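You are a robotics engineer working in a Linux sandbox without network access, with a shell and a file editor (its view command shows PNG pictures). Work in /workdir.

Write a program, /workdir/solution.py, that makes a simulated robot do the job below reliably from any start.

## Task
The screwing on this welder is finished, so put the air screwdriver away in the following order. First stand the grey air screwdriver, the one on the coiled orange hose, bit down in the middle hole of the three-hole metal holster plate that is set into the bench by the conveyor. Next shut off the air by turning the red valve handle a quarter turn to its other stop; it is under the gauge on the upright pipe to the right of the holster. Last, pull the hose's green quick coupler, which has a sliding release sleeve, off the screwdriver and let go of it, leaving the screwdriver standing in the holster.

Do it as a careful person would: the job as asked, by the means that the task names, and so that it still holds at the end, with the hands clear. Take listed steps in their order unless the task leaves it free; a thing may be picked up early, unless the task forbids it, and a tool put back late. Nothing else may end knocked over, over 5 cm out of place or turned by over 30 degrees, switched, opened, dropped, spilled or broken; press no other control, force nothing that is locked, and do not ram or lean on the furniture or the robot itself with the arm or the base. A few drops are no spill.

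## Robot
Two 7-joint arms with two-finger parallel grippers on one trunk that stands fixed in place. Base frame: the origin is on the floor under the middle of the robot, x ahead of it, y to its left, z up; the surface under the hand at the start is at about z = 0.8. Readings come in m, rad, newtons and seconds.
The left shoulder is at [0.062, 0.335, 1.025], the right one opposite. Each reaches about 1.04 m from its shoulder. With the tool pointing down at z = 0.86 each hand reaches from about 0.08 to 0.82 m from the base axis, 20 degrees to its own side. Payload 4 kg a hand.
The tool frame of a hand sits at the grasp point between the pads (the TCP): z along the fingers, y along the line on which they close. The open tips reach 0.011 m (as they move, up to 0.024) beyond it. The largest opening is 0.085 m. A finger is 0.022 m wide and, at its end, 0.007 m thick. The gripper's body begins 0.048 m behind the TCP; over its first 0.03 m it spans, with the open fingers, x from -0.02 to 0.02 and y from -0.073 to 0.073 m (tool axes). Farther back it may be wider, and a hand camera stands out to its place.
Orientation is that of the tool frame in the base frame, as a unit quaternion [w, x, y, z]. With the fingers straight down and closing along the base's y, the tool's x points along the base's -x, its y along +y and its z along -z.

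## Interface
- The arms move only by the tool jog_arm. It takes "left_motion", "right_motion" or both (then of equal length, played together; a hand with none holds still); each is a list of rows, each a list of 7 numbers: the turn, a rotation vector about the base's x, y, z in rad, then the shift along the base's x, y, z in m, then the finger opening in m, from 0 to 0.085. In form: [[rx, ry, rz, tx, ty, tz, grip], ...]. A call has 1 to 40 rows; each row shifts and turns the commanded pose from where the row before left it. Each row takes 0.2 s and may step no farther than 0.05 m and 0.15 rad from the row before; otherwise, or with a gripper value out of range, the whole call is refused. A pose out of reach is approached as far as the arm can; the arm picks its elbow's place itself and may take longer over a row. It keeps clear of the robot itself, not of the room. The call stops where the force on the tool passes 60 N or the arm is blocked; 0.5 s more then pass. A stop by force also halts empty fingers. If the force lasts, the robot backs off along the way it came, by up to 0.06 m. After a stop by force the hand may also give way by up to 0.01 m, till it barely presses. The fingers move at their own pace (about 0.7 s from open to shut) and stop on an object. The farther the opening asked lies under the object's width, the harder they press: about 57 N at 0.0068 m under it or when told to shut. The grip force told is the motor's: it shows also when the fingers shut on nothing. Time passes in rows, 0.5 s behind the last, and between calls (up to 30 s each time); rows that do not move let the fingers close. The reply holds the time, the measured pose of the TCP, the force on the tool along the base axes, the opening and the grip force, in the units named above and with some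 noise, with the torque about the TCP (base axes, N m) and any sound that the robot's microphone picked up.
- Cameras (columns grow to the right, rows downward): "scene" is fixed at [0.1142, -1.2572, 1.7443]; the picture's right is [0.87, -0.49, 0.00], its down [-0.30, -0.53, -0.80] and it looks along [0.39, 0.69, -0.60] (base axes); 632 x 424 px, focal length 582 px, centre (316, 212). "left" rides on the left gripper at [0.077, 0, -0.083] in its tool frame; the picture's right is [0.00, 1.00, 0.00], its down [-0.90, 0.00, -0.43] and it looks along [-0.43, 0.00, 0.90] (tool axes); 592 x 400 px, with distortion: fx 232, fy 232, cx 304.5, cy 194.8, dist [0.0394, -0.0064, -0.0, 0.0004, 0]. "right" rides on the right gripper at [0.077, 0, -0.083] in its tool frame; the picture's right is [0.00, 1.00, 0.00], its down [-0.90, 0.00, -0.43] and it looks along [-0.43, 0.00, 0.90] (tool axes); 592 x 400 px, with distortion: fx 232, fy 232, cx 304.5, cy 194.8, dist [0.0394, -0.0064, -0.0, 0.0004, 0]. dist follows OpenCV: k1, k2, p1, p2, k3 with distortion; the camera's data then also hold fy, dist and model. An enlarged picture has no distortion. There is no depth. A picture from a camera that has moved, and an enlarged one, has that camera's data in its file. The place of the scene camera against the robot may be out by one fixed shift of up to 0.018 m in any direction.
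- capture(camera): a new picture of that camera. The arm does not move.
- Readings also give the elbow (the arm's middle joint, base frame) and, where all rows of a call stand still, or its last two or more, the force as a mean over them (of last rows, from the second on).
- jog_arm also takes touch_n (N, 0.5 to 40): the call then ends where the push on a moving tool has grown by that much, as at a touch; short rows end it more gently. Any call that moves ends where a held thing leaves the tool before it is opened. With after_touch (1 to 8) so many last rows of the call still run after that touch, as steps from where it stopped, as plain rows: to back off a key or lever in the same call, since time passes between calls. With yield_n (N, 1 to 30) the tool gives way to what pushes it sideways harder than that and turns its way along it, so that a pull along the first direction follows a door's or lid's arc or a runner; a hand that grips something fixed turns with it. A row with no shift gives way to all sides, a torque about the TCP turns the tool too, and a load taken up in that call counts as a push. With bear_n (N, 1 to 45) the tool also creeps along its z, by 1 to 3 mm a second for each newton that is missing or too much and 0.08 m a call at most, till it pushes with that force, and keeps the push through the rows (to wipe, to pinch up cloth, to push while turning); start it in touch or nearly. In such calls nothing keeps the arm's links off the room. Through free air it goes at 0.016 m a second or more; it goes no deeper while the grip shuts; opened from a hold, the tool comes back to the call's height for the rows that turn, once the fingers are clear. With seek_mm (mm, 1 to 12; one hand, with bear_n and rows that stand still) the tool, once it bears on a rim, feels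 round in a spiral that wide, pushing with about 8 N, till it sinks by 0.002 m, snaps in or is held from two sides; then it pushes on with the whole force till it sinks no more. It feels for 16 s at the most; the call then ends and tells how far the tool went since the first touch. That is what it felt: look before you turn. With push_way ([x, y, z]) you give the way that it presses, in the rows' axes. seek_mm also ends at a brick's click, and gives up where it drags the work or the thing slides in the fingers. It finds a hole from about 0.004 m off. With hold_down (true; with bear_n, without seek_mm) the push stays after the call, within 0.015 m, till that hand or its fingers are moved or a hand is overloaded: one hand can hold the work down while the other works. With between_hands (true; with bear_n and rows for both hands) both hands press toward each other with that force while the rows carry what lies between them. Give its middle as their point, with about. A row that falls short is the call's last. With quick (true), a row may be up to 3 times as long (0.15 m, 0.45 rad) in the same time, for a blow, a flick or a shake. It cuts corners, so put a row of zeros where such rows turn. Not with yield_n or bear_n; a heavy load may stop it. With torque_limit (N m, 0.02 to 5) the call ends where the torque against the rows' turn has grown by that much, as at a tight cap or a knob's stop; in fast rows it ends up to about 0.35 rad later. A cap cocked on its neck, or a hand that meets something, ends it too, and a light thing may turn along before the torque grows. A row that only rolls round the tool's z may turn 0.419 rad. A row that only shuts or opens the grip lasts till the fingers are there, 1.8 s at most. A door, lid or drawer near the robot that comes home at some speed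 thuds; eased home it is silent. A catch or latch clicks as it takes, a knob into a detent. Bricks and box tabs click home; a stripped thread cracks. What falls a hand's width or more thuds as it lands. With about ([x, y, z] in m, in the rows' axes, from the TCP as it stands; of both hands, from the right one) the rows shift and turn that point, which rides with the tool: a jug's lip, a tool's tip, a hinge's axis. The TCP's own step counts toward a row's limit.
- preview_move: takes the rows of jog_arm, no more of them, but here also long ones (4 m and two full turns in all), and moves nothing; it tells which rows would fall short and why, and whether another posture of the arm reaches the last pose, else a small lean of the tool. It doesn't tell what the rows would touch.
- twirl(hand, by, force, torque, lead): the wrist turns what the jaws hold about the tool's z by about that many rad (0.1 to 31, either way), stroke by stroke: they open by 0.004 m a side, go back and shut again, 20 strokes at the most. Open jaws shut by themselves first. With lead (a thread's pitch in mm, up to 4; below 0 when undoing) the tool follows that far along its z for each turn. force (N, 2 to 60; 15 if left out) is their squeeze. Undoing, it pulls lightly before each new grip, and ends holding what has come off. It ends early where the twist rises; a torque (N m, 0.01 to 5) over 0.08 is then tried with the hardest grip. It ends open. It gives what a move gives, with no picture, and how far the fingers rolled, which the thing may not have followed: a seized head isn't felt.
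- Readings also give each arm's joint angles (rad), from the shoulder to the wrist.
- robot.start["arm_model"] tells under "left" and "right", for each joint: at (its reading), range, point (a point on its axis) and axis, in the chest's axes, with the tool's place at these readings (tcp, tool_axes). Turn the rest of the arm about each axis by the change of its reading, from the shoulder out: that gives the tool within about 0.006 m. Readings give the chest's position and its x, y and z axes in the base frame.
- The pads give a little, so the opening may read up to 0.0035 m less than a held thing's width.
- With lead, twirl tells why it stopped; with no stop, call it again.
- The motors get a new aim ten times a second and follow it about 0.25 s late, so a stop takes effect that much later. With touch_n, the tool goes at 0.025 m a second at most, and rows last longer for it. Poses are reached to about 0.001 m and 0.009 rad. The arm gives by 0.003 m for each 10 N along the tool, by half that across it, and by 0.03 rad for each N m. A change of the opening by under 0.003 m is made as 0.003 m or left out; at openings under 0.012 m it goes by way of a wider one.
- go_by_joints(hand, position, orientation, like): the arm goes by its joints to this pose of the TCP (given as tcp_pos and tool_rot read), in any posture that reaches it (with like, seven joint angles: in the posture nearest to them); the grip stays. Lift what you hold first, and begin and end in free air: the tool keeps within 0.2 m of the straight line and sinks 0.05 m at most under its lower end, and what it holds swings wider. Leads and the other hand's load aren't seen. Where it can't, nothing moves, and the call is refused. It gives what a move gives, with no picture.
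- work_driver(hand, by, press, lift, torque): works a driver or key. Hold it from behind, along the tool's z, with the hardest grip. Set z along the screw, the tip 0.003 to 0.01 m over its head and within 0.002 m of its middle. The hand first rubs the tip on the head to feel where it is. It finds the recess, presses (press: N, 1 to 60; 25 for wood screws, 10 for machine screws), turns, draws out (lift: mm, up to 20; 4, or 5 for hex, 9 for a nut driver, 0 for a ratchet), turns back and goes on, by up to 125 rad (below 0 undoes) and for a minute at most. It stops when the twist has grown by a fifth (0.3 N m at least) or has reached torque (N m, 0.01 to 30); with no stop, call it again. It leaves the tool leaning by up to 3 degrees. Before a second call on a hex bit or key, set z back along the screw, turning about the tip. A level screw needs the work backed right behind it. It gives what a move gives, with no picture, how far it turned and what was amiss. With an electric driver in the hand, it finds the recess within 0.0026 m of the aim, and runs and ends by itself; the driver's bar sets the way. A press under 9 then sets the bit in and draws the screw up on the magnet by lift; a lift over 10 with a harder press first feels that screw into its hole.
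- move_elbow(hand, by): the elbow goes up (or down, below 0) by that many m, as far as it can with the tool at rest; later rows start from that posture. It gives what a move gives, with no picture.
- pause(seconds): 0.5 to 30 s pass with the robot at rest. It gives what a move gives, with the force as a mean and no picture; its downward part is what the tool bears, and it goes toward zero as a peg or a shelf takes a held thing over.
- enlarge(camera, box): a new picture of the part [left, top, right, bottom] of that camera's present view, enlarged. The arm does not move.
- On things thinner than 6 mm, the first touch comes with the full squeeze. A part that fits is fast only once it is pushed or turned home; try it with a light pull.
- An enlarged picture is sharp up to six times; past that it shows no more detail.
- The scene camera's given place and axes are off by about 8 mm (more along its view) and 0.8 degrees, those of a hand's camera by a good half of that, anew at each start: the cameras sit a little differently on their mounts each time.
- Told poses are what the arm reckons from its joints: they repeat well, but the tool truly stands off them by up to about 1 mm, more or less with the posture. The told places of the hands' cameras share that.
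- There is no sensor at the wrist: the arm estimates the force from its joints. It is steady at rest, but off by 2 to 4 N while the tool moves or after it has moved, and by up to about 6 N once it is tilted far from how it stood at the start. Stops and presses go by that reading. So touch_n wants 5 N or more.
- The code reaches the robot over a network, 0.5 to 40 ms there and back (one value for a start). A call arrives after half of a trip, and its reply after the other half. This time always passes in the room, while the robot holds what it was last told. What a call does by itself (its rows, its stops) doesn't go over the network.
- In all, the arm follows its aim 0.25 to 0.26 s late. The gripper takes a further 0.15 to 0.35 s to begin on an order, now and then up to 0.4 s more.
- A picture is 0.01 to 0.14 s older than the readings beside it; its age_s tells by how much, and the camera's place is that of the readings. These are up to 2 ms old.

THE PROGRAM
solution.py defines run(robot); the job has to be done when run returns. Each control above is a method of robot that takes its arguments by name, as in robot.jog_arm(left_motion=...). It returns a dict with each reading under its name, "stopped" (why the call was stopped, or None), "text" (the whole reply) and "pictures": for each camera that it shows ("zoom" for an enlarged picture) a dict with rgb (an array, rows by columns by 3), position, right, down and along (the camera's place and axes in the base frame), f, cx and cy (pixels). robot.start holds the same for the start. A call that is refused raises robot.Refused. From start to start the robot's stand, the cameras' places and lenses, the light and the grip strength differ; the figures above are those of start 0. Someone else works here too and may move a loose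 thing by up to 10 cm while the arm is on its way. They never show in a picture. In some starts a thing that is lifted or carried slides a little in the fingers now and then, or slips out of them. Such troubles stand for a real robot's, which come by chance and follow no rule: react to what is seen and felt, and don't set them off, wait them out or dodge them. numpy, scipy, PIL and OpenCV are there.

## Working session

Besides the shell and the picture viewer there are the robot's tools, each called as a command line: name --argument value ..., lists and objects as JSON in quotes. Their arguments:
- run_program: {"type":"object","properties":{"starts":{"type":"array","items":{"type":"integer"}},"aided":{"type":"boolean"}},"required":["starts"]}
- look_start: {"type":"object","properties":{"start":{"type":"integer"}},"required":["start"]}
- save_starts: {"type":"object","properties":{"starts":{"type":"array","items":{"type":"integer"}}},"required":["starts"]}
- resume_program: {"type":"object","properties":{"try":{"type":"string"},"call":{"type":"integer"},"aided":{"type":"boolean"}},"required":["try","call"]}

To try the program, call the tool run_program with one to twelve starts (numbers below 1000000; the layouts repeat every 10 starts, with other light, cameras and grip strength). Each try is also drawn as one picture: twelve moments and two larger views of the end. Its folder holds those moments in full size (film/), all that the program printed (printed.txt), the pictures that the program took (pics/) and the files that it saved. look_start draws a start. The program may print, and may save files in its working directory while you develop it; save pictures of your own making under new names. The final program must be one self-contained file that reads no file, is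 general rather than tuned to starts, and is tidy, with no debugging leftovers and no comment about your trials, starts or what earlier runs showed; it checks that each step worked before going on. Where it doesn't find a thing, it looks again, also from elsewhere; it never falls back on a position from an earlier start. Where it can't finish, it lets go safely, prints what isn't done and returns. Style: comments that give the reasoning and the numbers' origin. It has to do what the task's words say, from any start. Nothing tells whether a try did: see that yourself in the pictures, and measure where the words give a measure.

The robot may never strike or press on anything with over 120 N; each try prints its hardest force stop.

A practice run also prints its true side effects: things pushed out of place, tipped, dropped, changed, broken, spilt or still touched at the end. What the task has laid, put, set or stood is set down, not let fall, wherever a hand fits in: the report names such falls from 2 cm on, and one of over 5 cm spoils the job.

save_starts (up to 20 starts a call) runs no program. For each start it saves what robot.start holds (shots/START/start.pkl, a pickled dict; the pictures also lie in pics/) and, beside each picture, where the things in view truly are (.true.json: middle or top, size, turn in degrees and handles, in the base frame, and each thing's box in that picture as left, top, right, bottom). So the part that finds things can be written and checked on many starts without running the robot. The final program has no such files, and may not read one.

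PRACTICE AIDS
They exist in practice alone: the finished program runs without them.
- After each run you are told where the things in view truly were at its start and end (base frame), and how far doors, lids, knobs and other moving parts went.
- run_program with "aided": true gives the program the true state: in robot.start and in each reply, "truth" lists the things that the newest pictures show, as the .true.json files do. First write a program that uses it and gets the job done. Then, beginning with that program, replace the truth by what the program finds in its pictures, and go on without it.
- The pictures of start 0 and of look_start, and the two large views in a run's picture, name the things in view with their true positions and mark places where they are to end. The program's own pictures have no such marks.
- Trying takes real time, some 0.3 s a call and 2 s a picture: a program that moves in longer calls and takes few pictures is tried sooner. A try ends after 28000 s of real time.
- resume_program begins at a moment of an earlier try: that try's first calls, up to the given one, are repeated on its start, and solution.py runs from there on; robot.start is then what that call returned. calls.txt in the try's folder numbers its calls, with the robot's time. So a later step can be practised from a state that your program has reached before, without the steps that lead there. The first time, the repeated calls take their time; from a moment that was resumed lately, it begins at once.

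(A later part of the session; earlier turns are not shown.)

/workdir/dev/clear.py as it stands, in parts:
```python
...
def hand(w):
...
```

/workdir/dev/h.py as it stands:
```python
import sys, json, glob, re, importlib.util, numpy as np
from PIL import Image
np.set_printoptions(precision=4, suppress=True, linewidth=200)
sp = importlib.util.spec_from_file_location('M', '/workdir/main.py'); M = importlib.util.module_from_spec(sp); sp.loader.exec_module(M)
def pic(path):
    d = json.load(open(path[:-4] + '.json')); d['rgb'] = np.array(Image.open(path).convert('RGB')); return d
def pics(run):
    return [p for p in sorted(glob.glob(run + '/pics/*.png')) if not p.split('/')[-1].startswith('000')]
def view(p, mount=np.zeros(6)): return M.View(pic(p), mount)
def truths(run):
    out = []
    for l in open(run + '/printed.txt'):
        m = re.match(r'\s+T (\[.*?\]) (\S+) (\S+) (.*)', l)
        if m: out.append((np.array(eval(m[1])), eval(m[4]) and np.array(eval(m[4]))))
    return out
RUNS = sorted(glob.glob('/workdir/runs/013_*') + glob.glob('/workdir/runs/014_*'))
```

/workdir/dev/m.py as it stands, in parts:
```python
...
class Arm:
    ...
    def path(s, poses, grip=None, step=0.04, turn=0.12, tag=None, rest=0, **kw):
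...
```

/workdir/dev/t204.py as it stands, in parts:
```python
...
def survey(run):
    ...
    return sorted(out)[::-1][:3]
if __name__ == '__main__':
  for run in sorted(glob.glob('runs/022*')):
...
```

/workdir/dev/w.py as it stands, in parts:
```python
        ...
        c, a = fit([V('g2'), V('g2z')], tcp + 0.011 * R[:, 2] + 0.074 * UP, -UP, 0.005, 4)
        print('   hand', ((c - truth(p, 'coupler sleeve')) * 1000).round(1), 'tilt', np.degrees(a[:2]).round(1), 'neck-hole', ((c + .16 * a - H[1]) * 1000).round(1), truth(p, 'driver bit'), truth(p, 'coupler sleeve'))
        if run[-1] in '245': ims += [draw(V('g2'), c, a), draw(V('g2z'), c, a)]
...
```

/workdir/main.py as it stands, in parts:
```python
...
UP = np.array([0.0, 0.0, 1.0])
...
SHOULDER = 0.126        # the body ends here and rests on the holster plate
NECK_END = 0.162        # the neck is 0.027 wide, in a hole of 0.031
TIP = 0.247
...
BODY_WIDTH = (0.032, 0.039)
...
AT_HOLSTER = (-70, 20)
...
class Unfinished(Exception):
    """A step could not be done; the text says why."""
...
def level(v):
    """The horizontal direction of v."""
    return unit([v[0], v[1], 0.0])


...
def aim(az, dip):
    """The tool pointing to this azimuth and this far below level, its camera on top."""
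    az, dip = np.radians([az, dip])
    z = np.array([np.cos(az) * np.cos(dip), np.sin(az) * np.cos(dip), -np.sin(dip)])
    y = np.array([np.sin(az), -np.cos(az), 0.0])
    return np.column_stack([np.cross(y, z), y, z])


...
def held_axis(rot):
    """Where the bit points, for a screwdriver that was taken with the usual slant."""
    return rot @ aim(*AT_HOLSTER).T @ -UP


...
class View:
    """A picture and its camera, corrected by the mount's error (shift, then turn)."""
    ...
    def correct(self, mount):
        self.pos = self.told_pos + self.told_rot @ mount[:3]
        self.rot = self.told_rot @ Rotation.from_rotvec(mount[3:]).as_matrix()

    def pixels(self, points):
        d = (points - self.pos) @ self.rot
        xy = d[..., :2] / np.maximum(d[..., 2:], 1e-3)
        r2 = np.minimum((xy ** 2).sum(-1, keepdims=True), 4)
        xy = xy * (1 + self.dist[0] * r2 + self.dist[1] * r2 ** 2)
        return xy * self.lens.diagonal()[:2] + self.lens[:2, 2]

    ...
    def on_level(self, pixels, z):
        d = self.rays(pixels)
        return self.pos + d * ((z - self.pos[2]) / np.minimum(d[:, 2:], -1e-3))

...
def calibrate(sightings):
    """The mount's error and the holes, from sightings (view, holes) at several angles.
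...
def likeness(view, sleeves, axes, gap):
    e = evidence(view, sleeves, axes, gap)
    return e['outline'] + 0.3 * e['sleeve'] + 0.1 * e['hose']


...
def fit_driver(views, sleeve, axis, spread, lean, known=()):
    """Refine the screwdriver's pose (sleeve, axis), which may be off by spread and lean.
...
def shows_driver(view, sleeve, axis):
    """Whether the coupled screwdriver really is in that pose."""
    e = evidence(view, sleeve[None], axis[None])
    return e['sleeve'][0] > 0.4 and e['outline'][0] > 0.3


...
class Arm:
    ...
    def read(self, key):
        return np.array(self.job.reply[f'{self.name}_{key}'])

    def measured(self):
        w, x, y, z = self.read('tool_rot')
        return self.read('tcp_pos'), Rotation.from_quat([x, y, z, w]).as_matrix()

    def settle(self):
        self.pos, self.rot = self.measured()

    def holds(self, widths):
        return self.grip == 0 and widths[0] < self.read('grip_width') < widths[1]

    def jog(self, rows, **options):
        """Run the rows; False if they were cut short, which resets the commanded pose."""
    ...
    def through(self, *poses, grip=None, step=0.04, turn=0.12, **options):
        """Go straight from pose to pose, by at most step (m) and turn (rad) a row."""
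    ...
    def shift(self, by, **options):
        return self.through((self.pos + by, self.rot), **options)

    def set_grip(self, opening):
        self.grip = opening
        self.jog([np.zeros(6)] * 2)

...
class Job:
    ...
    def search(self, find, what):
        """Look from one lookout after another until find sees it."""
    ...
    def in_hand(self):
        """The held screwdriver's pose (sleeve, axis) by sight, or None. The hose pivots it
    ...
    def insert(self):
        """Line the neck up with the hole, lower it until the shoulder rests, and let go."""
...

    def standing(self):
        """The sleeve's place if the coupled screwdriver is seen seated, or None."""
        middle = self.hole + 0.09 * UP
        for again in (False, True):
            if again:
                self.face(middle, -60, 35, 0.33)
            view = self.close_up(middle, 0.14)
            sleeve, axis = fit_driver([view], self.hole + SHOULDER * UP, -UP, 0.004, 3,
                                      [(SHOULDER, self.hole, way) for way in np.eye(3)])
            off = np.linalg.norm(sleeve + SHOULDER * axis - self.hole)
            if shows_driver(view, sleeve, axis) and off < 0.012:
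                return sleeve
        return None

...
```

```bash
cd /workdir; cat > dev/t_ins.py <<'E'
import sys; sys.path.insert(0,'dev')
from t204 import *
CAM = np.array([[0,1,0],[-0.90,0,-0.43],[-0.43,0,0.90]]).T
CAM = M.Rotation.from_matrix(CAM).as_matrix()
def tool(v):
    rot = v.told_rot @ CAM.T; return v.told_pos - rot @ M.CAMERA, rot
def replay(run, verbose=True):
    mount, holes, _, P, n = survey(run); hole = holes[1]
    print(run, 'hole', hole, 'mount', (1000*mount[:3]).round(1), np.degrees(mount[3:]).round(2)); sel = []
    for a, b in zip(P[8:], P[9:]):
        if 'right' not in a or 'zoom' not in b: continue
        whole = view(a, mount); pos, rot = tool(whole)
        if np.linalg.norm(pos - hole - [0, 0.012, 0.21]) > 0.05: continue
        views = [whole, view(b, mount)]; axis = M.held_axis(rot); middle = pos + M.PINCH * rot[:, 2]
        fits = [M.fit_driver(views, middle - (M.GRIP_AT - s) * axis, axis, 0.005, 5) for s in (0, 0.012, 0.024)]
        sc = [sum(M.likeness(v, f[0][None], f[1][None], 0.001)[0] for v in views) * M.shows_driver(whole, *f) for f in fits]
        sl, ax = fits[int(np.argmax(sc))]; neck = sl + M.NECK_END * ax
        print(' ', a[-13:-10], 'tcp-hole', (1000*(pos-hole)).round(1), 'dip %.1f' % np.degrees(np.arcsin(-rot[2,2])), 'neck-hole', (1000*(neck-hole)).round(1), 'ax', np.degrees(ax[:2]).round(1), 'grip at %.0f' % (1000*(middle - sl) @ ax), 'neck in tool', (1000*(neck-pos)@rot).round(1), np.round(sc,2))
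        sel.append((a, b))
    return sel
if __name__ == '__main__':
    for r in sys.argv[1:]: replay(r)
E
python3 dev/t_ins.py runs/023_start5523 runs/023_start9967 runs/023_start10078
```

```text
runs/023_start5523 hole [ 0.6246 -0.4944  0.8005] mount [ 1.5 -1.  -4.6] [-0.33 -0.04  0.35]
  039 tcp-hole [ -3.5  13.2 227.1] dip 20.5 neck-hole [ -0.1   2.5 133.1] ax [-0.7  1.5] grip at 72 neck in tool [-84.2   0.1  43.4] [1.19 1.19 1.17]
  042 tcp-hole [ -4.   14.2 199.1] dip 19.0 neck-hole [ -0.9   2.9 107.4] ax [-0.4 -0.2] grip at 74 neck in tool [-82.9   0.1  40.9] [1.11 1.11 0.  ]
  045 tcp-hole [ -2.6  12.7 196.8] dip 19.3 neck-hole [  0.9  -0.2 103.8] ax [-0.5 -0.2] grip at 73 neck in tool [-83.3   0.   43.3] [1.11 1.11 0.  ]
  054 tcp-hole [  9.3  18.  196.1] dip 19.5 neck-hole [ 9.9 11.4 98.1] ax [-2.1  2.4] grip at 68 neck in tool [-90.2   0.5  38.7] [1.21 1.21 1.21]
  057 tcp-hole [  3.6  14.  202.4] dip 16.2 neck-hole [  8.6   4.3 105.1] ax [0.7 0.2] grip at 68 neck in tool [-90.3   0.5  37.7] [1.25 1.25 1.25]
  061 tcp-hole [  1.1  11.9 202.2] dip 16.1 neck-hole [  8.9   3.  104.9] ax [2.2 0.9] grip at 68 neck in tool [-90.4   0.5  37.8] [1.19 1.2  1.19]
  066 tcp-hole [ -1.7  10.4 201.7] dip 14.9 neck-hole [  9.6   0.9 104.9] ax [4.2 0.3] grip at 68 neck in tool [-90.3   0.3  37.8] [1.21 1.21 1.21]
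  070 tcp-hole [-10.4   7.5 200.6] dip 16.6 neck-hole [  0.8  -0.4 103.3] ax [3.9 1.8] grip at 68 neck in tool [-90.1   0.1  39.3] [1.19 1.19 1.19]
runs/023_start9967 hole [ 0.6204 -0.3945  0.8007] mount [-3.7 -1.7  5.2] [ 0.4  -0.28  0.03]
  039 tcp-hole [ -5.6  10.8 226.9] dip 20.4 neck-hole [ -2.1   4.5 134.9] ax [-0.8  1.8] grip at 74 neck in tool [-83.7  -1.6  38.8] [1.11 1.11 1.1 ]
  042 tcp-hole [ -5.9   9.5 196.1] dip 18.4 neck-hole [ -0.8  -2.3 104.6] ax [ 0.2 -1.2] grip at 74 neck in tool [-82.7  -1.2  41.1] [1.13 1.13 1.13]
  045 tcp-hole [ -5.3  10.1 195.8] dip 19.5 neck-hole [ -1.3   1.6 103.9] ax [-0.3  0.6] grip at 74 neck in tool [-83.5  -1.4  39.4] [1.13 1.13 1.13]
  054 tcp-hole [  0.7  11.8 193.4] dip 19.2 neck-hole [  5.4  -0.1 101.7] ax [ 0.2 -2.3] grip at 74 neck in tool [-82.4  -0.6  42.3] [1.16 1.16 1.11]
  057 tcp-hole [ -1.5   6.6 194.9] dip 21.0 neck-hole [  3.4  -2.3 102.7] ax [ 0.2 -0.4] grip at 74 neck in tool [-82.5  -0.8  42.5] [1.14 1.13 1.12]
  061 tcp-hole [ -1.8   6.4 194.5] dip 21.3 neck-hole [  4.5  -2.1 102.3] ax [ 0.9 -0.1] grip at 74 neck in tool [-82.3  -1.3  43. ] [1.13 1.13 1.12]
  067 tcp-hole [ -6.    2.1 195.8] dip 19.4 neck-hole [  1.8  -8.2 104. ] ax [ 2.1 -1.2] grip at 74 neck in tool [-82.5  -0.5  42.2] [1.12 1.12 1.11]
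  070 tcp-hole [ -6.9   6.4 196.6] dip 21.1 neck-hole [ -0.1  -1.3 104.7] ax [1.5 0.4] grip at 74 neck in tool [-82.4  -0.5  42.1] [1.14 1.14 1.12]
runs/023_start10078 hole [ 0.6239 -0.4408  0.8039] mount [-7.1  0.3 -5.8] [ 0.93  0.13 -0.51]
  039 tcp-hole [ -4.9   9.5 228.4] dip 19.8 neck-hole [  1.1   6.3 134.7] ax [-0.6  1.1] grip at 72 neck in tool [-86.4  -4.6  36.5] [1.19 1.21 1.21]
  042 tcp-hole [ -6.3   5.6 199.5] dip 18.2 neck-hole [  1.5  -1.9 106.3] ax [ 0.3 -1. ] grip at 73 neck in tool [-85.5  -4.6  38.4] [1.21 1.21 1.2 ]
  045 tcp-hole [ -6.5   6.  199.4] dip 19.1 neck-hole [  0.4   0.4 106. ] ax [-0.  -0.1] grip at 73 neck in tool [-85.8  -4.2  37.8] [1.19 1.19 1.18]
```

```bash
cd /workdir; python3 - <<'E'
import glob, re, numpy as np
np.set_printoptions(precision=1, suppress=True)
for d in sorted(glob.glob('runs/021*')+glob.glob('runs/024*')):
    t = open(d+'/printed.txt').read()
    hole = np.array(eval(re.search(r'calibrate \(array\(\[.*?\]\), array\(\[.*?\]\), array\((\[.*?\])\)', t)[1]))
    true = np.array([0.625, round((hole[1]+0.395)/0.05)*0.05-0.395, 0.8])
    m = re.findall(r'since the first touch: (\[.*?\])', t)
    L = [np.array(list(map(float, x.split()))) for x in re.findall(r'holster_driver/insert(?:/set_grip)? r (\S+ \S+ \S+)', t)]
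    print(d[-4:], 'hole err', 1000*(hole-true), 'seek', [1000*np.array(eval(x))[:2] for x in m], 'seated tcp-true', 1000*(L[-2]-true))
E
grep -h -m1 -A0 "since the first touch" runs/024_start9967/printed.txt | cut -c150-400; grep -n "def insert" main.py
```

```text
t101 hole err [-1.7  1.1  0.2] seek [] seated tcp-true [-4.  12.  58.4]
t102 hole err [1.1 1.5 0.6] seek [] seated tcp-true [-6.4 13.2 54.6]
t103 hole err [-1.7  1.1  0. ] seek [] seated tcp-true [-9.3 13.1 54.7]
t104 hole err [2.  6.9 5.3] seek [] seated tcp-true [-6.5 16.2 57.6]
t105 hole err [-0.3  1.7  0.4] seek [array([0.8, 1.7])] seated tcp-true [-2.5 15.9 58.3]
t106 hole err [-2.6 -0.9  1.3] seek [] seated tcp-true [-6.1 12.1 56.1]
t107 hole err [0.  4.5 2.3] seek [] seated tcp-true [-2.7 13.1 51.7]
t108 hole err [ 0.8 -2.2 -2.6] seek [array([-1. , -5.3])] seated tcp-true [-4.4 11.2 58.2]
t109 hole err [-2.8  4.   0.4] seek [array([ 3.3, -0.1])] seated tcp-true [-4.8 11.8 51.6]
t110 hole err [0.5 0.4 1.1] seek [] seated tcp-true [-7.5 14.9 57.1]
t111 hole err [-3.3  1.  -0.2] seek [] seated tcp-true [-6.8 10.  52.1]
t112 hole err [-2.8 -1.1 -1.5] seek [array([-1.2,  1.3])] seated tcp-true [-5.1 11.8 56.1]
5523 hole err [-0.8 -0.3 -0.2] seek [array([0.3, 1.7])] seated tcp-true [-2.6 15.1 56.5]
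9967 hole err [-5.2 -0.7 -0.5] seek [array([5.6, 3.6])] seated tcp-true [-3.8 11.9 54.8]
e first touch: [0.0056, 0.0036, -0.0357]', 'stopped in row 3 (right hand): it sank and bears again, or is held from two sides; the commanded pose is now t']
624:    def insert(self):
```

```bash
cd /workdir; cat > dev/sim_cal.py <<'E'
import sys; sys.path.insert(0,'dev')
from h import *
from t_ins import CAM
R = M.Rotation; rng = np.random.default_rng(1)
H = np.array([[0.625,-0.445+d,0.8] for d in (-0.0475,0,0.0475)])
def mk(pos, rot):
    v = M.View.__new__(M.View); v.told_pos, v.told_rot = pos + rot @ M.CAMERA, rot @ CAM
    v.f = 600; v.lens = np.array([[600,0,300],[0,600,200],[0,0,1.]]); v.dist = np.zeros(5); v.correct(np.zeros(6)); return v
def face(az, dip, d, below=7):
    rot = M.aim(az, dip); return H[1] - d*M.aim(az, dip+below)[:,2] - rot @ M.CAMERA, rot
L0 = (np.array([0.42,-0.35,1.22]), M.aim(0,55))
def true_view(pose, mount):
    v = mk(pose[0] + rng.normal(0,0.0005,3), R.from_rotvec(rng.normal(0,0.0012,3)).as_matrix() @ pose[1]); v.correct(mount); return v
def trial(poses):
    mount = np.r_[rng.normal(0,[.003,.003,.006]), rng.normal(0,.005,3)]; S = []
    for p in poses:
        v = mk(*p); S.append((v, v.on_level(true_view(p, mount).pixels(H) + rng.normal(0,0.3,(3,2)), 0.8)))
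    m, holes = M.calibrate(S)
    pose = (H[1] + [-0.004,0.012,0.198], M.aim(-70,20)); t = true_view(pose, mount); e = mk(*pose); e.correct(m)
    neck = H[1] + 0.105*M.UP; est = e.pos + e.rot @ t.rot.T @ (neck - t.pos)
    return np.r_[holes[1]-H[1], (est-neck)-(holes[1]-H[1])]
A, B, C = face(0,85,.32), face(-40,60,.38), face(-70,20,.33,45)
for name, poses in {'now': [L0,A,B,C], '+70': [L0,face(70,85,.34),A,B,C], '70 for 0': [L0,face(70,85,.34),B,C], '45 for 0': [L0,face(45,85,.34),B,C],
                    '70,-70': [L0,face(70,85,.34),face(-70,85,.34),C], '70,0,-70': [L0,face(70,85,.34),A,face(-70,85,.34),C], '90,-90': [L0,face(90,85,.34),face(-90,85,.34),C], '70,-70,B': [L0,face(70,85,.34),face(-70,85,.34),B,C]}.items():
    E = np.array([trial(poses) for _ in range(150)])*1000; n = np.linalg.norm(E[:,3:5],axis=1)
    print(f'{name:10}', 'hole sd', E[:,:3].std(0).round(1), 'net sd', E[:,3:5].std(0).round(1), '>2mm %.2f >3.5mm %.2f' % ((n>2).mean(), (n>3.5).mean()))
E
OMP_NUM_THREADS=1 python3 dev/sim_cal.py
```

```text
now        hole sd [1.2 1.8 2. ] net sd [0.9 0.8] >2mm 0.07 >3.5mm 0.00
+70        hole sd [0.5 0.7 2. ] net sd [0.9 1. ] >2mm 0.11 >3.5mm 0.01
70 for 0   hole sd [0.5 0.9 1.6] net sd [0.9 0.8] >2mm 0.09 >3.5mm 0.00
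45 for 0   hole sd [0.6 1.1 1.8] net sd [0.8 0.8] >2mm 0.07 >3.5mm 0.00
70,-70     hole sd [0.5 0.4 1. ] net sd [0.9 0.8] >2mm 0.05 >3.5mm 0.00
70,0,-70   hole sd [0.4 0.4 0.9] net sd [0.9 0.8] >2mm 0.06 >3.5mm 0.00
90,-90     hole sd [0.4 0.4 0.9] net sd [0.8 0.8] >2mm 0.07 >3.5mm 0.00
70,-70,B   hole sd [0.4 0.4 1.6] net sd [0.9 1. ] >2mm 0.12 >3.5mm 0.00
```

```bash
cd /workdir; python3 - <<'E'
s = open('main.py').read()
a = s.index("    def insert(self):"); b = s.index("    def standing(self):")
s = s[:a] + '''    def line_up(self, point):
        """Bring the end of the neck to that point, upright; False if it is not in the hand."""
        arm = self.right
        for _ in range(3):
            found = self.in_hand() if arm.holds(BODY_WIDTH) else None
            if found is None:
                return False
            sleeve, axis = found
            pos, rot = arm.measured()
            # The pivoting between the pads is undone, but never so far that the hand would
            # dip under 12 degrees and meet the bench. The hole's play takes up 2 degrees.
            dip, lean = np.degrees(np.arcsin([-rot[2, 2], np.cross(axis, -UP) @ rot[:, 1]]))
            righting = aim(AT_HOLSTER[0], max(dip - lean, 12)) @ rot.T
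            upright = Rotation.from_matrix(righting).magnitude() < np.radians(2)
            if upright:
                righting = np.eye(3)
            neck = sleeve + NECK_END * axis
            by = point + righting @ (pos - neck) - pos
            # Added to the commanded pose, so that its offset from the measured one drops out.
            arm.through((arm.pos + by, righting @ arm.rot), step=0.015, turn=0.04)
            if upright and np.linalg.norm((point - neck)[:2]) < 0.002:
                break
        return True

    def insert(self):
        """Lower it from 0.02 over the hole until the shoulder rests, and let go."""
        arm = self.right
        depth = TIP - SHOULDER + 0.02
        # The sight may be off by the same few mm each time, so further tries aim beside it.
        for x, y in ((0, 0), (0.003, 0), (-0.003, 0), (0, 0.003), (0, -0.003)):
            if not self.line_up(self.hole + [x, y, TIP - NECK_END + 0.02]):
                return False
            seated = arm.read('tcp_pos')[2] - depth
            arm.shift(-(depth + 0.01) * UP, step=0.01, touch_n=8)
            # A neck caught on the rim stands 0.036 too high, a nose 0.066.
            if arm.holds(BODY_WIDTH) and 0.018 < arm.read('tcp_pos')[2] - seated < 0.08:
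                arm.jog([np.zeros(6)] * 3, bear_n=10, seek_mm=6, push_way=[0, 0, -1])
                arm.settle()
            too_high = arm.read('tcp_pos')[2] - seated
            if too_high < 0.018 or not arm.holds(BODY_WIDTH):
                arm.set_grip(0.06)
                arm.shift(0.03 * UP - 0.10 * level(arm.rot[:, 2]))
                return True
            arm.shift((depth - too_high) * UP, step=0.02)
        return False

''' + s[b:]
open('main.py', 'w').write(s)
E
cat > dev/miss.py <<'E'


# ---- development: force a miss at the first try
_line_up = Job.line_up
def _missing(self, point):
    first = not hasattr(self, '_missed'); self._missed = True
    return _line_up(self, point + ([0.0, 0.0105, 0] if first else [0, 0, 0]))
Job.line_up = _missing
def _stop(self): raise Unfinished('test ends')
Job.shut_valve = _stop
E
cat main.py dev/hook.py dev/miss.py > solution.py
```

```text
(no output)
```

run_program --starts '[5523,9967]' --aided true

```text
start 5523: the program ran to its end; ended at 128 s after 56 calls; force stops 0; side effects: none; picture: runs/025_start5523/film.png
truly, at the start (base frame, m): air screwdriver middle [0.74, -0.181, 0.819], turned 23.0 degrees; red air valve middle [0.586, -0.703, 0.94], turned to 90.0 degrees (shut 0.0, open 90.0); green quick coupler middle [0.787, -0.28, 0.818], turned 23.0 degrees; first spare panel arc force wire connector middle [0.277, -0.635, 1.054], turned -136.0 degrees; first spare panel lamp wire connector middle [0.26, -0.588, 1.009], turned -117.0 degrees; first spare panel lamp twisted wires middle [0.257, -0.622, 1.002]; first spare panel arc force twisted wires middle [0.265, -0.65, 1.018]; first spare panel meter twisted wires middle [0.29, -0.71, 1.044]; first spare panel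 current twisted wires middle [0.231, -0.666, 1.015]; first spare panel current wire connector middle [0.227, -0.702, 1.022], turned -109.0 degrees; first spare panel arc force knob middle [0.264, -0.682, 0.96], turned to 0.0 degrees (shut -135.0, open 135.0); bare chassis fan rotor middle [0.434, -0.626, 0.923], turned to -0.0 degrees (shut 0.0, open 360.0); first spare panel meter wire connector middle [0.367, -0.787, 1.06], turned 164.0 degrees; first spare panel current knob middle [0.197, -0.682, 0.96], turned to 0.0 degrees (shut -135.0, open 135.0); front panel middle [0.23, -0.662, 0.905], turned -90.0 degrees; current knob middle [0.787, -0.146, 0.96], turned to 0.0 degrees (shut -135.0, open 135.0)
truly, at the end (base frame, m): air screwdriver middle [0.621, -0.493, 0.835], turned 53.0 degrees; driver holster top [0.62, -0.495, 0.755], turned -90.0 degrees; red air valve middle [0.586, -0.703, 0.94], turned to 90.0 degrees (shut 0.0, open 90.0); green quick coupler middle [0.624, -0.496, 0.944], turned 53.0 degrees; first spare panel arc force wire connector middle [0.277, -0.635, 1.054], turned -136.0 degrees; brass nut middle [0.54, 0.33, 0.807], turned -80.0 degrees; hex bolt middle [0.545, 0.345, 0.808], turned -109.0 degrees; hex bolt middle [0.56, 0.325, 0.808], turned -74.0 degrees; red bolt tray middle [0.569, 0.338, 0.811], turned -91.0 degrees; hex bolt middle [0.58, 0.346, 0.808], turned 155.0 degrees; brass nut middle [0.569, 0.353, 0.807], turned 172.0 degrees; hex bolt middle [0.595, 0.335, 0.808], turned 149.0 degrees; first spare panel lamp twisted wires middle [0.257, -0.622, 1.002]; coupler sleeve middle [0.624, -0.496, 0.926], slid to -0.0 (shut 0.0, open 0.004); first spare panel arc force twisted wires middle [0.265, -0.65, 1.018]; spade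 terminal middle [0.608, 0.262, 0.803], turned 134.0 degrees
truly, parts that move: red air valve turns from 0 (shut) to 90 (open) degrees: 90 at the start, 90 to 90 on the way, 90 at the end; first spare panel arc force knob turns from -135 (shut) to 135 (open) degrees: 0 at the start, 0 to 0 on the way, 0 at the end; bare chassis fan rotor turns from 0 (shut) to 360 (open) degrees: -0 at the start, -0 to -0 on the way, -0 at the end; first spare panel current knob turns from -135 (shut) to 135 (open) degrees: 0 at the start, 0 to 0 on the way, 0 at the end; current knob turns from -135 (shut) to 135 (open) degrees: 0 at the start, 0 to 0 on the way, 0 at the end; bare chassis breaker toggle turns from -25 (shut) to 25 (open) degrees: -25 at the start, -25 to -25 on the way, -25 at the end; right pallet stop turns from 0 (shut) to 175 (open) degrees: -0 at the start, -0 to -0 on the way, -0 at the end; coupler sleeve slides from 0 (shut) to 4 (open) mm: -0 at the start, -0 to -0 on the way, -0 at the end

start 9967: the program ran to its end; ended at 125 s after 56 calls; force stops 0; side effects: none; picture: runs/025_start9967/film.png
truly, at the start (base frame, m): air screwdriver middle [0.74, -0.081, 0.819], turned 23.0 degrees; red air valve middle [0.586, -0.603, 0.94], turned to 90.0 degrees (shut 0.0, open 90.0); green quick coupler middle [0.788, -0.18, 0.818], turned 23.0 degrees; first spare panel arc force wire connector middle [0.278, -0.535, 1.054], turned -136.0 degrees; first spare panel lamp wire connector middle [0.26, -0.488, 1.009], turned -117.0 degrees; first spare panel arc force twisted wires middle [0.265, -0.549, 1.018]; first spare panel lamp twisted wires middle [0.257, -0.522, 1.002]; first spare panel meter twisted wires middle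 [0.29, -0.61, 1.044]; first spare panel current twisted wires middle [0.231, -0.566, 1.015]; first spare panel current wire connector middle [0.227, -0.602, 1.022], turned -109.0 degrees; first spare panel meter wire connector middle [0.367, -0.687, 1.06], turned 164.0 degrees; first spare panel arc force knob middle [0.264, -0.582, 0.96], turned to 0.0 degrees (shut -135.0, open 135.0); first spare panel current knob middle [0.197, -0.582, 0.96], turned to 0.0 degrees (shut -135.0, open 135.0); bare chassis fan rotor middle [0.434, -0.526, 0.923], turned to -0.0 degrees (shut 0.0, open 360.0); front panel middle [0.23, -0.562, 0.905], turned -90.0 degrees; brass nut middle [0.54, 0.43, 0.807], turned -80.0 degrees
truly, at the end (base frame, m): air screwdriver middle [0.621, -0.391, 0.835], turned 49.0 degrees; driver holster top [0.62, -0.395, 0.755], turned -90.0 degrees; red air valve middle [0.586, -0.603, 0.94], turned to 90.0 degrees (shut 0.0, open 90.0); green quick coupler middle [0.624, -0.394, 0.944], turned 49.0 degrees; first spare panel lamp twisted wires middle [0.257, -0.522, 1.002]; first spare panel arc force twisted wires middle [0.265, -0.549, 1.018]; first spare panel meter twisted wires middle [0.29, -0.61, 1.044]; bare chassis fan rotor middle [0.434, -0.526, 0.923], turned to -0.0 degrees (shut 0.0, open 360.0); first spare panel current twisted wires middle [0.231, -0.566, 1.015]; coupler sleeve middle [0.624, -0.394, 0.926], slid to -0.0 (shut 0.0, open 0.004); gauge needle middle [0.588, -0.644, 1.079], turned to 162.0 degrees (shut 0.0, open 163.0); first spare panel arc force knob middle [0.264, -0.582, 0.96], turned to 0.0 degrees (shut -135.0, open 135.0); sleeved lead connector middle [0.612, 0.29, 0.803], turned 162.0 degrees; hex bolt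 middle [0.56, 0.425, 0.808], turned -74.0 degrees; brass nut middle [0.54, 0.43, 0.807], turned -80.0 degrees; driver direction switch middle [0.641, -0.373, 0.891], turned to 0.0 degrees (shut 0.0, open 90.0)
truly, parts that move: red air valve turns from 0 (shut) to 90 (open) degrees: 90 at the start, 90 to 90 on the way, 90 at the end; first spare panel arc force knob turns from -135 (shut) to 135 (open) degrees: 0 at the start, 0 to 0 on the way, 0 at the end; first spare panel current knob turns from -135 (shut) to 135 (open) degrees: 0 at the start, 0 to 0 on the way, 0 at the end; bare chassis fan rotor turns from 0 (shut) to 360 (open) degrees: -0 at the start, -0 to -0 on the way, -0 at the end; gauge needle turns from 0 (shut) to 163 (open) degrees: 162 at the start, 162 to 162 on the way, 162 at the end; fan rotor turns from 0 (shut) to 360 (open) degrees: -0 at the start, -0 to -0 on the way, -0 at the end; bare chassis breaker toggle turns from -25 (shut) to 25 (open) degrees: -25 at the start, -25 to -25 on the way, -25 at the end; right pallet stop turns from 0 (shut) to 175 (open) degrees: -0 at the start, -0 to -0 on the way, -0 at the end
```

```bash
cd /workdir; cp main.py solution.py; for s in 5523 9967; do sed -E "s/holster_driver\///; s/_missing\///; s/'//g; s/ +/ /g; s/array//g; s/\|j.*\|e [^[]*//; s/, \[\{.*//" runs/025_start$s/printed.txt | awk '/calibrate/{print} /carry r/{p=1} /Done: standing/{print; p=0} p' | grep -v fit_driver | sed 's/the right tool went since the first touch//' | cut -c1-150; done
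```

```text
 > calibrate (([ 3.1, -1.7, -4.2]), ([-0.42, -0.15, 0.42]), ([ 0.6243, -0.4951, 0.7997]), 4)
31 carry r 0.6216 -0.4822 1.0269 |F -0 1 -6 |w 0.0355 
 T [0.621, -0.492, 1.005] 91.0 1 [0.625, -0.493, 1.096]
34 insert/line_up r 0.6225 -0.4750 0.9972 |F -0 0 -5 |w 0.0355 
 T [0.622, -0.485, 0.975] 91.0 1 [0.626, -0.486, 1.067]
37 insert/line_up r 0.6229 -0.4759 0.9977 |F -1 0 -6 |w 0.0355 
38 insert r 0.6227 -0.4760 0.9225 |F -1 0 -1 |w 0.0355 [stopped in row 10 (right hand): the force on the tool changed by as much as was asked; the com
39 insert r 0.6238 -0.4825 0.8922 |F -0 -0 -1 |w 0.0352 [: [0.001, -0.0066, -0.0303], stopped in row 3 (right hand): it sank and bears again, or is he
40 insert r 0.6239 -0.4820 0.9977 |F 0 -0 -6 |w 0.0352 
 T [0.623, -0.492, 0.976] 93.0 3 [0.629, -0.495, 1.067]
43 insert/line_up r 0.6249 -0.4834 0.9961 |F 1 0 -5 |w 0.0352 
 T [0.625, -0.495, 0.975] 93.0 1 [0.628, -0.492, 1.066]
46 insert/line_up r 0.6241 -0.4839 0.9959 |F 1 0 -5 |w 0.0352 
47 insert r 0.6249 -0.4838 0.8921 |F 0 -0 -1 |w 0.0352 [stopped in row 13 (right hand): the force on the tool changed by as much as was asked; the com
48 insert r 0.6204 -0.4863 0.8561 |F 0 1 -0 |w 0.0352 [: [-0.004, -0.0029, -0.0358], stopped in row 3 (right hand): it sank and bears again, or is hel
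49 insert/set_grip r 0.6205 -0.4863 0.8550 |F -0 0 1 |w 0.0604 
50 insert r 0.5867 -0.3925 0.8853 |F -1 0 0 |w 0.0604 
 T [0.621, -0.493, 0.835] 53.0 0 [0.624, -0.496, 0.926]
Done: standing the screwdriver in the holster.
 > calibrate (([-3.4, -1.6, 5.2]), ([ 0.35, -0.26, -0.09]), ([ 0.62 , -0.3945, 0.8006]), 4)
31 carry r 0.6144 -0.3833 1.0284 |F 0 0 -5 |w 0.0360 
 T [0.616, -0.396, 1.009] 88.0 1 [0.621, -0.397, 1.1]
34 insert/line_up r 0.6184 -0.3755 0.9960 |F 0 1 -3 |w 0.0360 
 T [0.62, -0.389, 0.977] 88.0 0 [0.625, -0.389, 1.068]
37 insert/line_up r 0.6179 -0.3745 0.9968 |F 1 1 -4 |w 0.0360 
38 insert r 0.6178 -0.3749 0.8904 |F 1 2 -1 |w 0.0360 [stopped in row 13 (right hand): the force on the tool changed by as much as was asked; the comm
39 insert r 0.6187 -0.3794 0.8902 |F 2 2 3 |w 0.0356 [: [0.0012, -0.0047, -0.0002]]
40 insert r 0.6183 -0.3805 0.9957 |F 2 0 -4 |w 0.0356 
 T [0.62, -0.394, 0.977] 92.0 2 [0.624, -0.391, 1.068]
43 insert/line_up r 0.6207 -0.3835 0.9963 |F 2 1 -4 |w 0.0356 
 T [0.623, -0.397, 0.977] 92.0 2 [0.626, -0.394, 1.068]
46 insert/line_up r 0.6205 -0.3834 0.9963 |F 2 1 -4 |w 0.0356 
47 insert r 0.6200 -0.3838 0.8902 |F 1 1 -1 |w 0.0356 [stopped in row 13 (right hand): the force on the tool changed by as much as was asked; the comm
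48 insert r 0.6201 -0.3805 0.8543 |F 2 2 -0 |w 0.0352 [: [0.0004, 0.0032, -0.0359], stopped in row 3 (right hand): it sank and bears again, or is held
49 insert/set_grip r 0.6201 -0.3805 0.8543 |F 1 1 2 |w 0.0596 
50 insert r 0.5866 -0.2859 0.8848 |F 1 0 3 |w 0.0596 
 T [0.621, -0.391, 0.835] 49.0 0 [0.624, -0.394, 0.926]
Done: standing the screwdriver in the holster.
```

```bash
cd /workdir; cmp main.py solution.py && echo clean-identical; awk 'length>100{print FNR": "length}' solution.py; grep -nE "truth|open\(|import |print\(" solution.py
```

```text
clean-identical
8:import itertools
10:import cv2
11:import numpy as np
12:from scipy.optimize import least_squares
13:from scipy.spatial.transform import Rotation
891:            print(f'Stopped: {trouble}. Not done: {left_over}.')
896:        print(f'Done: {name}.')
```

run_program --starts '[60010,61121,62232,63343,64454,65565,66676,67787,68898,69909,70013,71127]'

```text
start 60010: the program ran to its end; ended at 201 s after 96 calls; force stops 0; side effects: none; picture: runs/026_start60010/film.png
truly, at the start (base frame, m): air screwdriver middle [0.74, -0.181, 0.819], turned 23.0 degrees; driver holster top [0.62, -0.495, 0.755], turned -90.0 degrees; red air valve middle [0.586, -0.703, 0.94], turned to 90.0 degrees (shut 0.0, open 90.0); green quick coupler middle [0.788, -0.28, 0.818], turned 23.0 degrees; first spare panel arc force wire connector middle [0.278, -0.635, 1.054], turned -136.0 degrees; first spare panel lamp wire connector middle [0.26, -0.588, 1.009], turned -117.0 degrees; first spare panel lamp twisted wires middle [0.257, -0.622, 1.002]; first spare panel arc force twisted wires middle [0.265, -0.649, 1.018]; first spare panel current twisted wires middle [0.231, -0.666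, 1.015]; first spare panel meter twisted wires middle [0.29, -0.71, 1.044]; first spare panel current wire connector middle [0.227, -0.702, 1.022], turned -109.0 degrees; first spare panel arc force knob middle [0.264, -0.682, 0.96], turned to 0.0 degrees (shut -135.0, open 135.0); first spare panel current knob middle [0.197, -0.682, 0.96], turned to 0.0 degrees (shut -135.0, open 135.0); bare chassis fan rotor middle [0.434, -0.626, 0.923], turned to -0.0 degrees (shut 0.0, open 360.0); front panel middle [0.23, -0.662, 0.905], turned -90.0 degrees; bare chassis breaker toggle middle [0.435, -0.601, 0.838], turned to -25.0 degrees (shut -25.0, open 25.0)
truly, at the end (base frame, m): air screwdriver middle [0.621, -0.498, 0.835], turned 120.0 degrees; driver holster top [0.62, -0.495, 0.755], turned -90.0 degrees; red air valve middle [0.586, -0.75, 0.987], turned to -0.0 degrees (shut 0.0, open 90.0); green quick coupler middle [0.767, -0.234, 0.813], turned -17.0 degrees; brass nut middle [0.54, 0.33, 0.807], turned -80.0 degrees; hex bolt middle [0.545, 0.345, 0.808], turned -109.0 degrees; hex bolt middle [0.56, 0.325, 0.808], turned -74.0 degrees; red bolt tray middle [0.569, 0.338, 0.811], turned -91.0 degrees; hex bolt middle [0.58, 0.346, 0.808], turned 155.0 degrees; brass nut middle [0.569, 0.353, 0.807], turned 172.0 degrees; hex bolt middle [0.595, 0.335, 0.808], turned 149.0 degrees; first spare panel lamp twisted wires middle [0.257, -0.622, 1.002]; first spare panel arc force twisted wires middle [0.265, -0.649, 1.018]; spade terminal middle [0.607, 0.263, 0.803], turned 135.0 degrees; driver direction switch middle [0.611, -0.473, 0.89], turned to 0.0 degrees (shut 0.0, open 90.0); bare chassis fan rotor middle [0.434, -0.626, 0.923], turned to -0.0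 degrees (shut 0.0, open 360.0)
truly, parts that move: red air valve turns from 0 (shut) to 90 (open) degrees: 90 at the start, -0 to 90 on the way, -0 at the end; first spare panel arc force knob turns from -135 (shut) to 135 (open) degrees: 0 at the start, 0 to 0 on the way, 0 at the end; first spare panel current knob turns from -135 (shut) to 135 (open) degrees: 0 at the start, 0 to 0 on the way, 0 at the end; bare chassis fan rotor turns from 0 (shut) to 360 (open) degrees: -0 at the start, -0 to -0 on the way, -0 at the end; bare chassis breaker toggle turns from -25 (shut) to 25 (open) degrees: -25 at the start, -25 to -25 on the way, -25 at the end; right pallet stop turns from 0 (shut) to 175 (open) degrees: -0 at the start, -0 to -0 on the way, -0 at the end; driver direction switch turns from 0 (shut) to 90 (open) degrees: 0 at the start, 0 to 0 on the way, 0 at the end; coupler sleeve slides from 0 (shut) to 4 (open) mm: -0 at the start, -0 to 4 on the way, -0 at the end
Done: finding the holster and the valve.
Done: standing the screwdriver in the holster.
Done: shutting off the air.
Done: pulling off the coupler.

start 61121: the program ran to its end; ended at 206 s after 99 calls; force stops 0; side effects: none; picture: runs/026_start61121/film.png
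truly, at the start (base frame, m): air screwdriver middle [0.74, -0.081, 0.819], turned 23.0 degrees; red air valve middle [0.586, -0.603, 0.94], turned to 90.0 degrees (shut 0.0, open 90.0); green quick coupler middle [0.787, -0.18, 0.818], turned 23.0 degrees; first spare panel arc force wire connector middle [0.277, -0.535, 1.054], turned -136.0 degrees; first spare panel lamp wire connector middle [0.26, -0.488, 1.009], turned -117.0 degrees; first spare panel lamp twisted wires middle [0.257, -0.522, 1.002]; first spare panel arc force twisted wires middle [0.265, -0.55, 1.018]; first spare panel current twisted wires middle [0.231, -0.566, 1.015]; first spare panel meter twisted wires middle [0.29, -0.61, 1.044]; first spare panel current wire connector middle [0.227, -0.602, 1.022], turned -109.0 degrees; first spare panel arc force knob middle [0.264, -0.582, 0.96], turned to 0.0 degrees (shut -135.0, open 135.0); first spare panel current knob middle [0.197, -0.582, 0.96], turned to 0.0 degrees (shut -135.0, open 135.0); brass nut middle [0.54, 0.43, 0.807], turned -80.0 degrees; hex bolt middle [0.545, 0.445, 0.808], turned -109.0 degrees; first spare panel meter wire connector middle [0.367, -0.687, 1.06], turned 164.0 degrees; hex bolt middle [0.56, 0.425, 0.808], turned -74.0 degrees
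truly, at the end (base frame, m): air screwdriver middle [0.622, -0.398, 0.835], turned 121.0 degrees; driver holster top [0.62, -0.395, 0.755], turned -90.0 degrees; red air valve middle [0.586, -0.65, 0.987], turned to -0.0 degrees (shut 0.0, open 90.0); green quick coupler middle [0.766, -0.139, 0.813], turned -16.0 degrees; first spare panel arc force wire connector middle [0.277, -0.535, 1.054], turned -136.0 degrees; first spare panel lamp wire connector middle [0.26, -0.488, 1.009], turned -117.0 degrees; first spare panel lamp twisted wires middle [0.257, -0.522, 1.002]; first spare panel arc force twisted wires middle [0.265, -0.55, 1.018]; first spare panel meter twisted wires middle [0.29, -0.61, 1.044]; bare chassis fan rotor middle [0.434, -0.526, 0.923], turned to -0.0 degrees (shut 0.0, open 360.0); first spare panel current twisted wires middle [0.231, -0.566, 1.015]; gauge needle middle [0.587, -0.654, 1.092], turned to -0.0 degrees (shut 0.0, open 163.0); first spare panel current wire connector middle [0.227, -0.602, 1.022], turned -109.0 degrees; first spare panel meter wire connector middle [0.367, -0.687, 1.06], turned 164.0 degrees; first spare panel arc force knob middle [0.264, -0.582, 0.96], turned to 0.0 degrees (shut -135.0, open 135.0); driver direction switch middle [0.612, -0.373, 0.89], turned to 0.0 degrees (shut 0.0, open 90.0)
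truly, parts that move: red air valve turns from 0 (shut) to 90 (open) degrees: 90 at the start, -0 to 90 on the way, -0 at the end; first spare panel arc force knob turns from -135 (shut) to 135 (open) degrees: 0 at the start, 0 to 0 on the way, 0 at the end; first spare panel current knob turns from -135 (shut) to 135 (open) degrees: 0 at the start, 0 to 0 on the way, 0 at the end; bare chassis fan rotor turns from 0 (shut) to 360 (open) degrees: -0 at the start, -0 to -0 on the way, -0 at the end; gauge needle turns from 0 (shut) to 163 (open) degrees: 162 at the start, -0 to 162 on the way, -0 at the end; bare chassis breaker toggle turns from -25 (shut) to 25 (open) degrees: -25 at the start, -25 to -25 on the way, -25 at the end; right pallet stop turns from 0 (shut) to 175 (open) degrees: -0 at the start, -0 to -0 on the way, -0 at the end; coupler sleeve slides from 0 (shut) to 4 (open) mm: -0 at the start, -0 to 4 on the way, -0 at the end
Done: finding the holster and the valve.
Done: standing the screwdriver in the holster.
Done: shutting off the air.
Done: pulling off the coupler.

start 62232: the program ran to its end; ended at 191 s after 95 calls; force stops 0; side effects: none; picture: runs/026_start62232/film.png
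truly, at the start (base frame, m): air screwdriver middle [0.74, -0.131, 0.819], turned 23.0 degrees; red air valve middle [0.586, -0.653, 0.94], turned to 90.0 degrees (shut 0.0, open 90.0); green quick coupler middle [0.787, -0.23, 0.818], turned 23.0 degrees; first spare panel arc force wire connector middle [0.277, -0.585, 1.054], turned -136.0 degrees; first spare panel lamp wire connector middle [0.26, -0.538, 1.009], turned -117.0 degrees; bare chassis fan rotor middle [0.434, -0.576, 0.923], turned to -0.0 degrees (shut 0.0, open 360.0); first spare panel lamp twisted wires middle [0.257, -0.572, 1.002]; first spare panel arc force twisted wires middle [0.265, -0.6, 1.018]; first spare panel meter twisted wires middle [0.29, -0.66, 1.044]; first spare panel current twisted wires middle [0.231, -0.616, 1.015]; first spare panel meter wire connector middle [0.367, -0.737, 1.06], turned 164.0 degrees; first spare panel arc force knob middle [0.264, -0.632, 0.96], turned to 0.0 degrees (shut -135.0, open 135.0); first spare panel current wire connector middle [0.227, -0.652, 1.022], turned -109.0 degrees; bare chassis breaker toggle middle [0.435, -0.551, 0.838], turned to -25.0 degrees (shut -25.0, open 25.0); bare chassis middle [0.428, -0.71, 0.91], turned -90.0 degrees; first spare panel current knob middle [0.197, -0.632, 0.96], turned to 0.0 degrees (shut -135.0, open 135.0)
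truly, at the end (base frame, m): air screwdriver middle [0.622, -0.446, 0.835], turned 117.0 degrees; driver holster top [0.62, -0.445, 0.755], turned -90.0 degrees; red air valve middle [0.586, -0.7, 0.987], turned to 0.0 degrees (shut 0.0, open 90.0); green quick coupler middle [0.769, -0.184, 0.813], turned -18.0 degrees; first spare panel arc force wire connector middle [0.277, -0.585, 1.054], turned -136.0 degrees; first spare panel lamp wire connector middle [0.26, -0.538, 1.009], turned -117.0 degrees; first spare panel lamp twisted wires middle [0.257, -0.572, 1.002]; first spare panel arc force twisted wires middle [0.265, -0.6, 1.018]; bare chassis fan rotor middle [0.434, -0.576, 0.923], turned to -0.0 degrees (shut 0.0, open 360.0); first spare panel meter twisted wires middle [0.29, -0.66, 1.044]; brass nut middle [0.54, 0.38, 0.807], turned -80.0 degrees; hex bolt middle [0.56, 0.375, 0.808], turned -74.0 degrees; hex bolt middle [0.545, 0.395, 0.808], turned -109.0 degrees; first spare panel current twisted wires middle [0.231, -0.616, 1.015]; red bolt tray middle [0.569, 0.388, 0.811], turned -91.0 degrees; driver direction switch middle [0.613, -0.421, 0.89], turned to 0.0 degrees (shut 0.0, open 90.0)
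truly, parts that move: red air valve turns from 0 (shut) to 90 (open) degrees: 90 at the start, -0 to 90 on the way, 0 at the end; bare chassis fan rotor turns from 0 (shut) to 360 (open) degrees: -0 at the start, -0 to -0 on the way, -0 at the end; first spare panel arc force knob turns from -135 (shut) to 135 (open) degrees: 0 at the start, 0 to 0 on the way, 0 at the end; bare chassis breaker toggle turns from -25 (shut) to 25 (open) degrees: -25 at the start, -25 to -25 on the way, -25 at the end; first spare panel current knob turns from -135 (shut) to 135 (open) degrees: 0 at the start, 0 to 0 on the way, 0 at the end; gauge needle turns from 0 (shut) to 163 (open) degrees: 162 at the start, -0 to 162 on the way, -0 at the end; right pallet stop turns from 0 (shut) to 175 (open) degrees: -0 at the start, -0 to -0 on the way, -0 at the end; coupler sleeve slides from 0 (shut) to 4 (open) mm: -0 at the start, -0 to 4 on the way, -0 at the end
Done: finding the holster and the valve.
Done: standing the screwdriver in the holster.
Done: shutting off the air.
Done: pulling off the coupler.

start 63343: the program ran to its end; ended at 192 s after 91 calls; force stops 0; side effects: none; picture: runs/026_start63343/film.png
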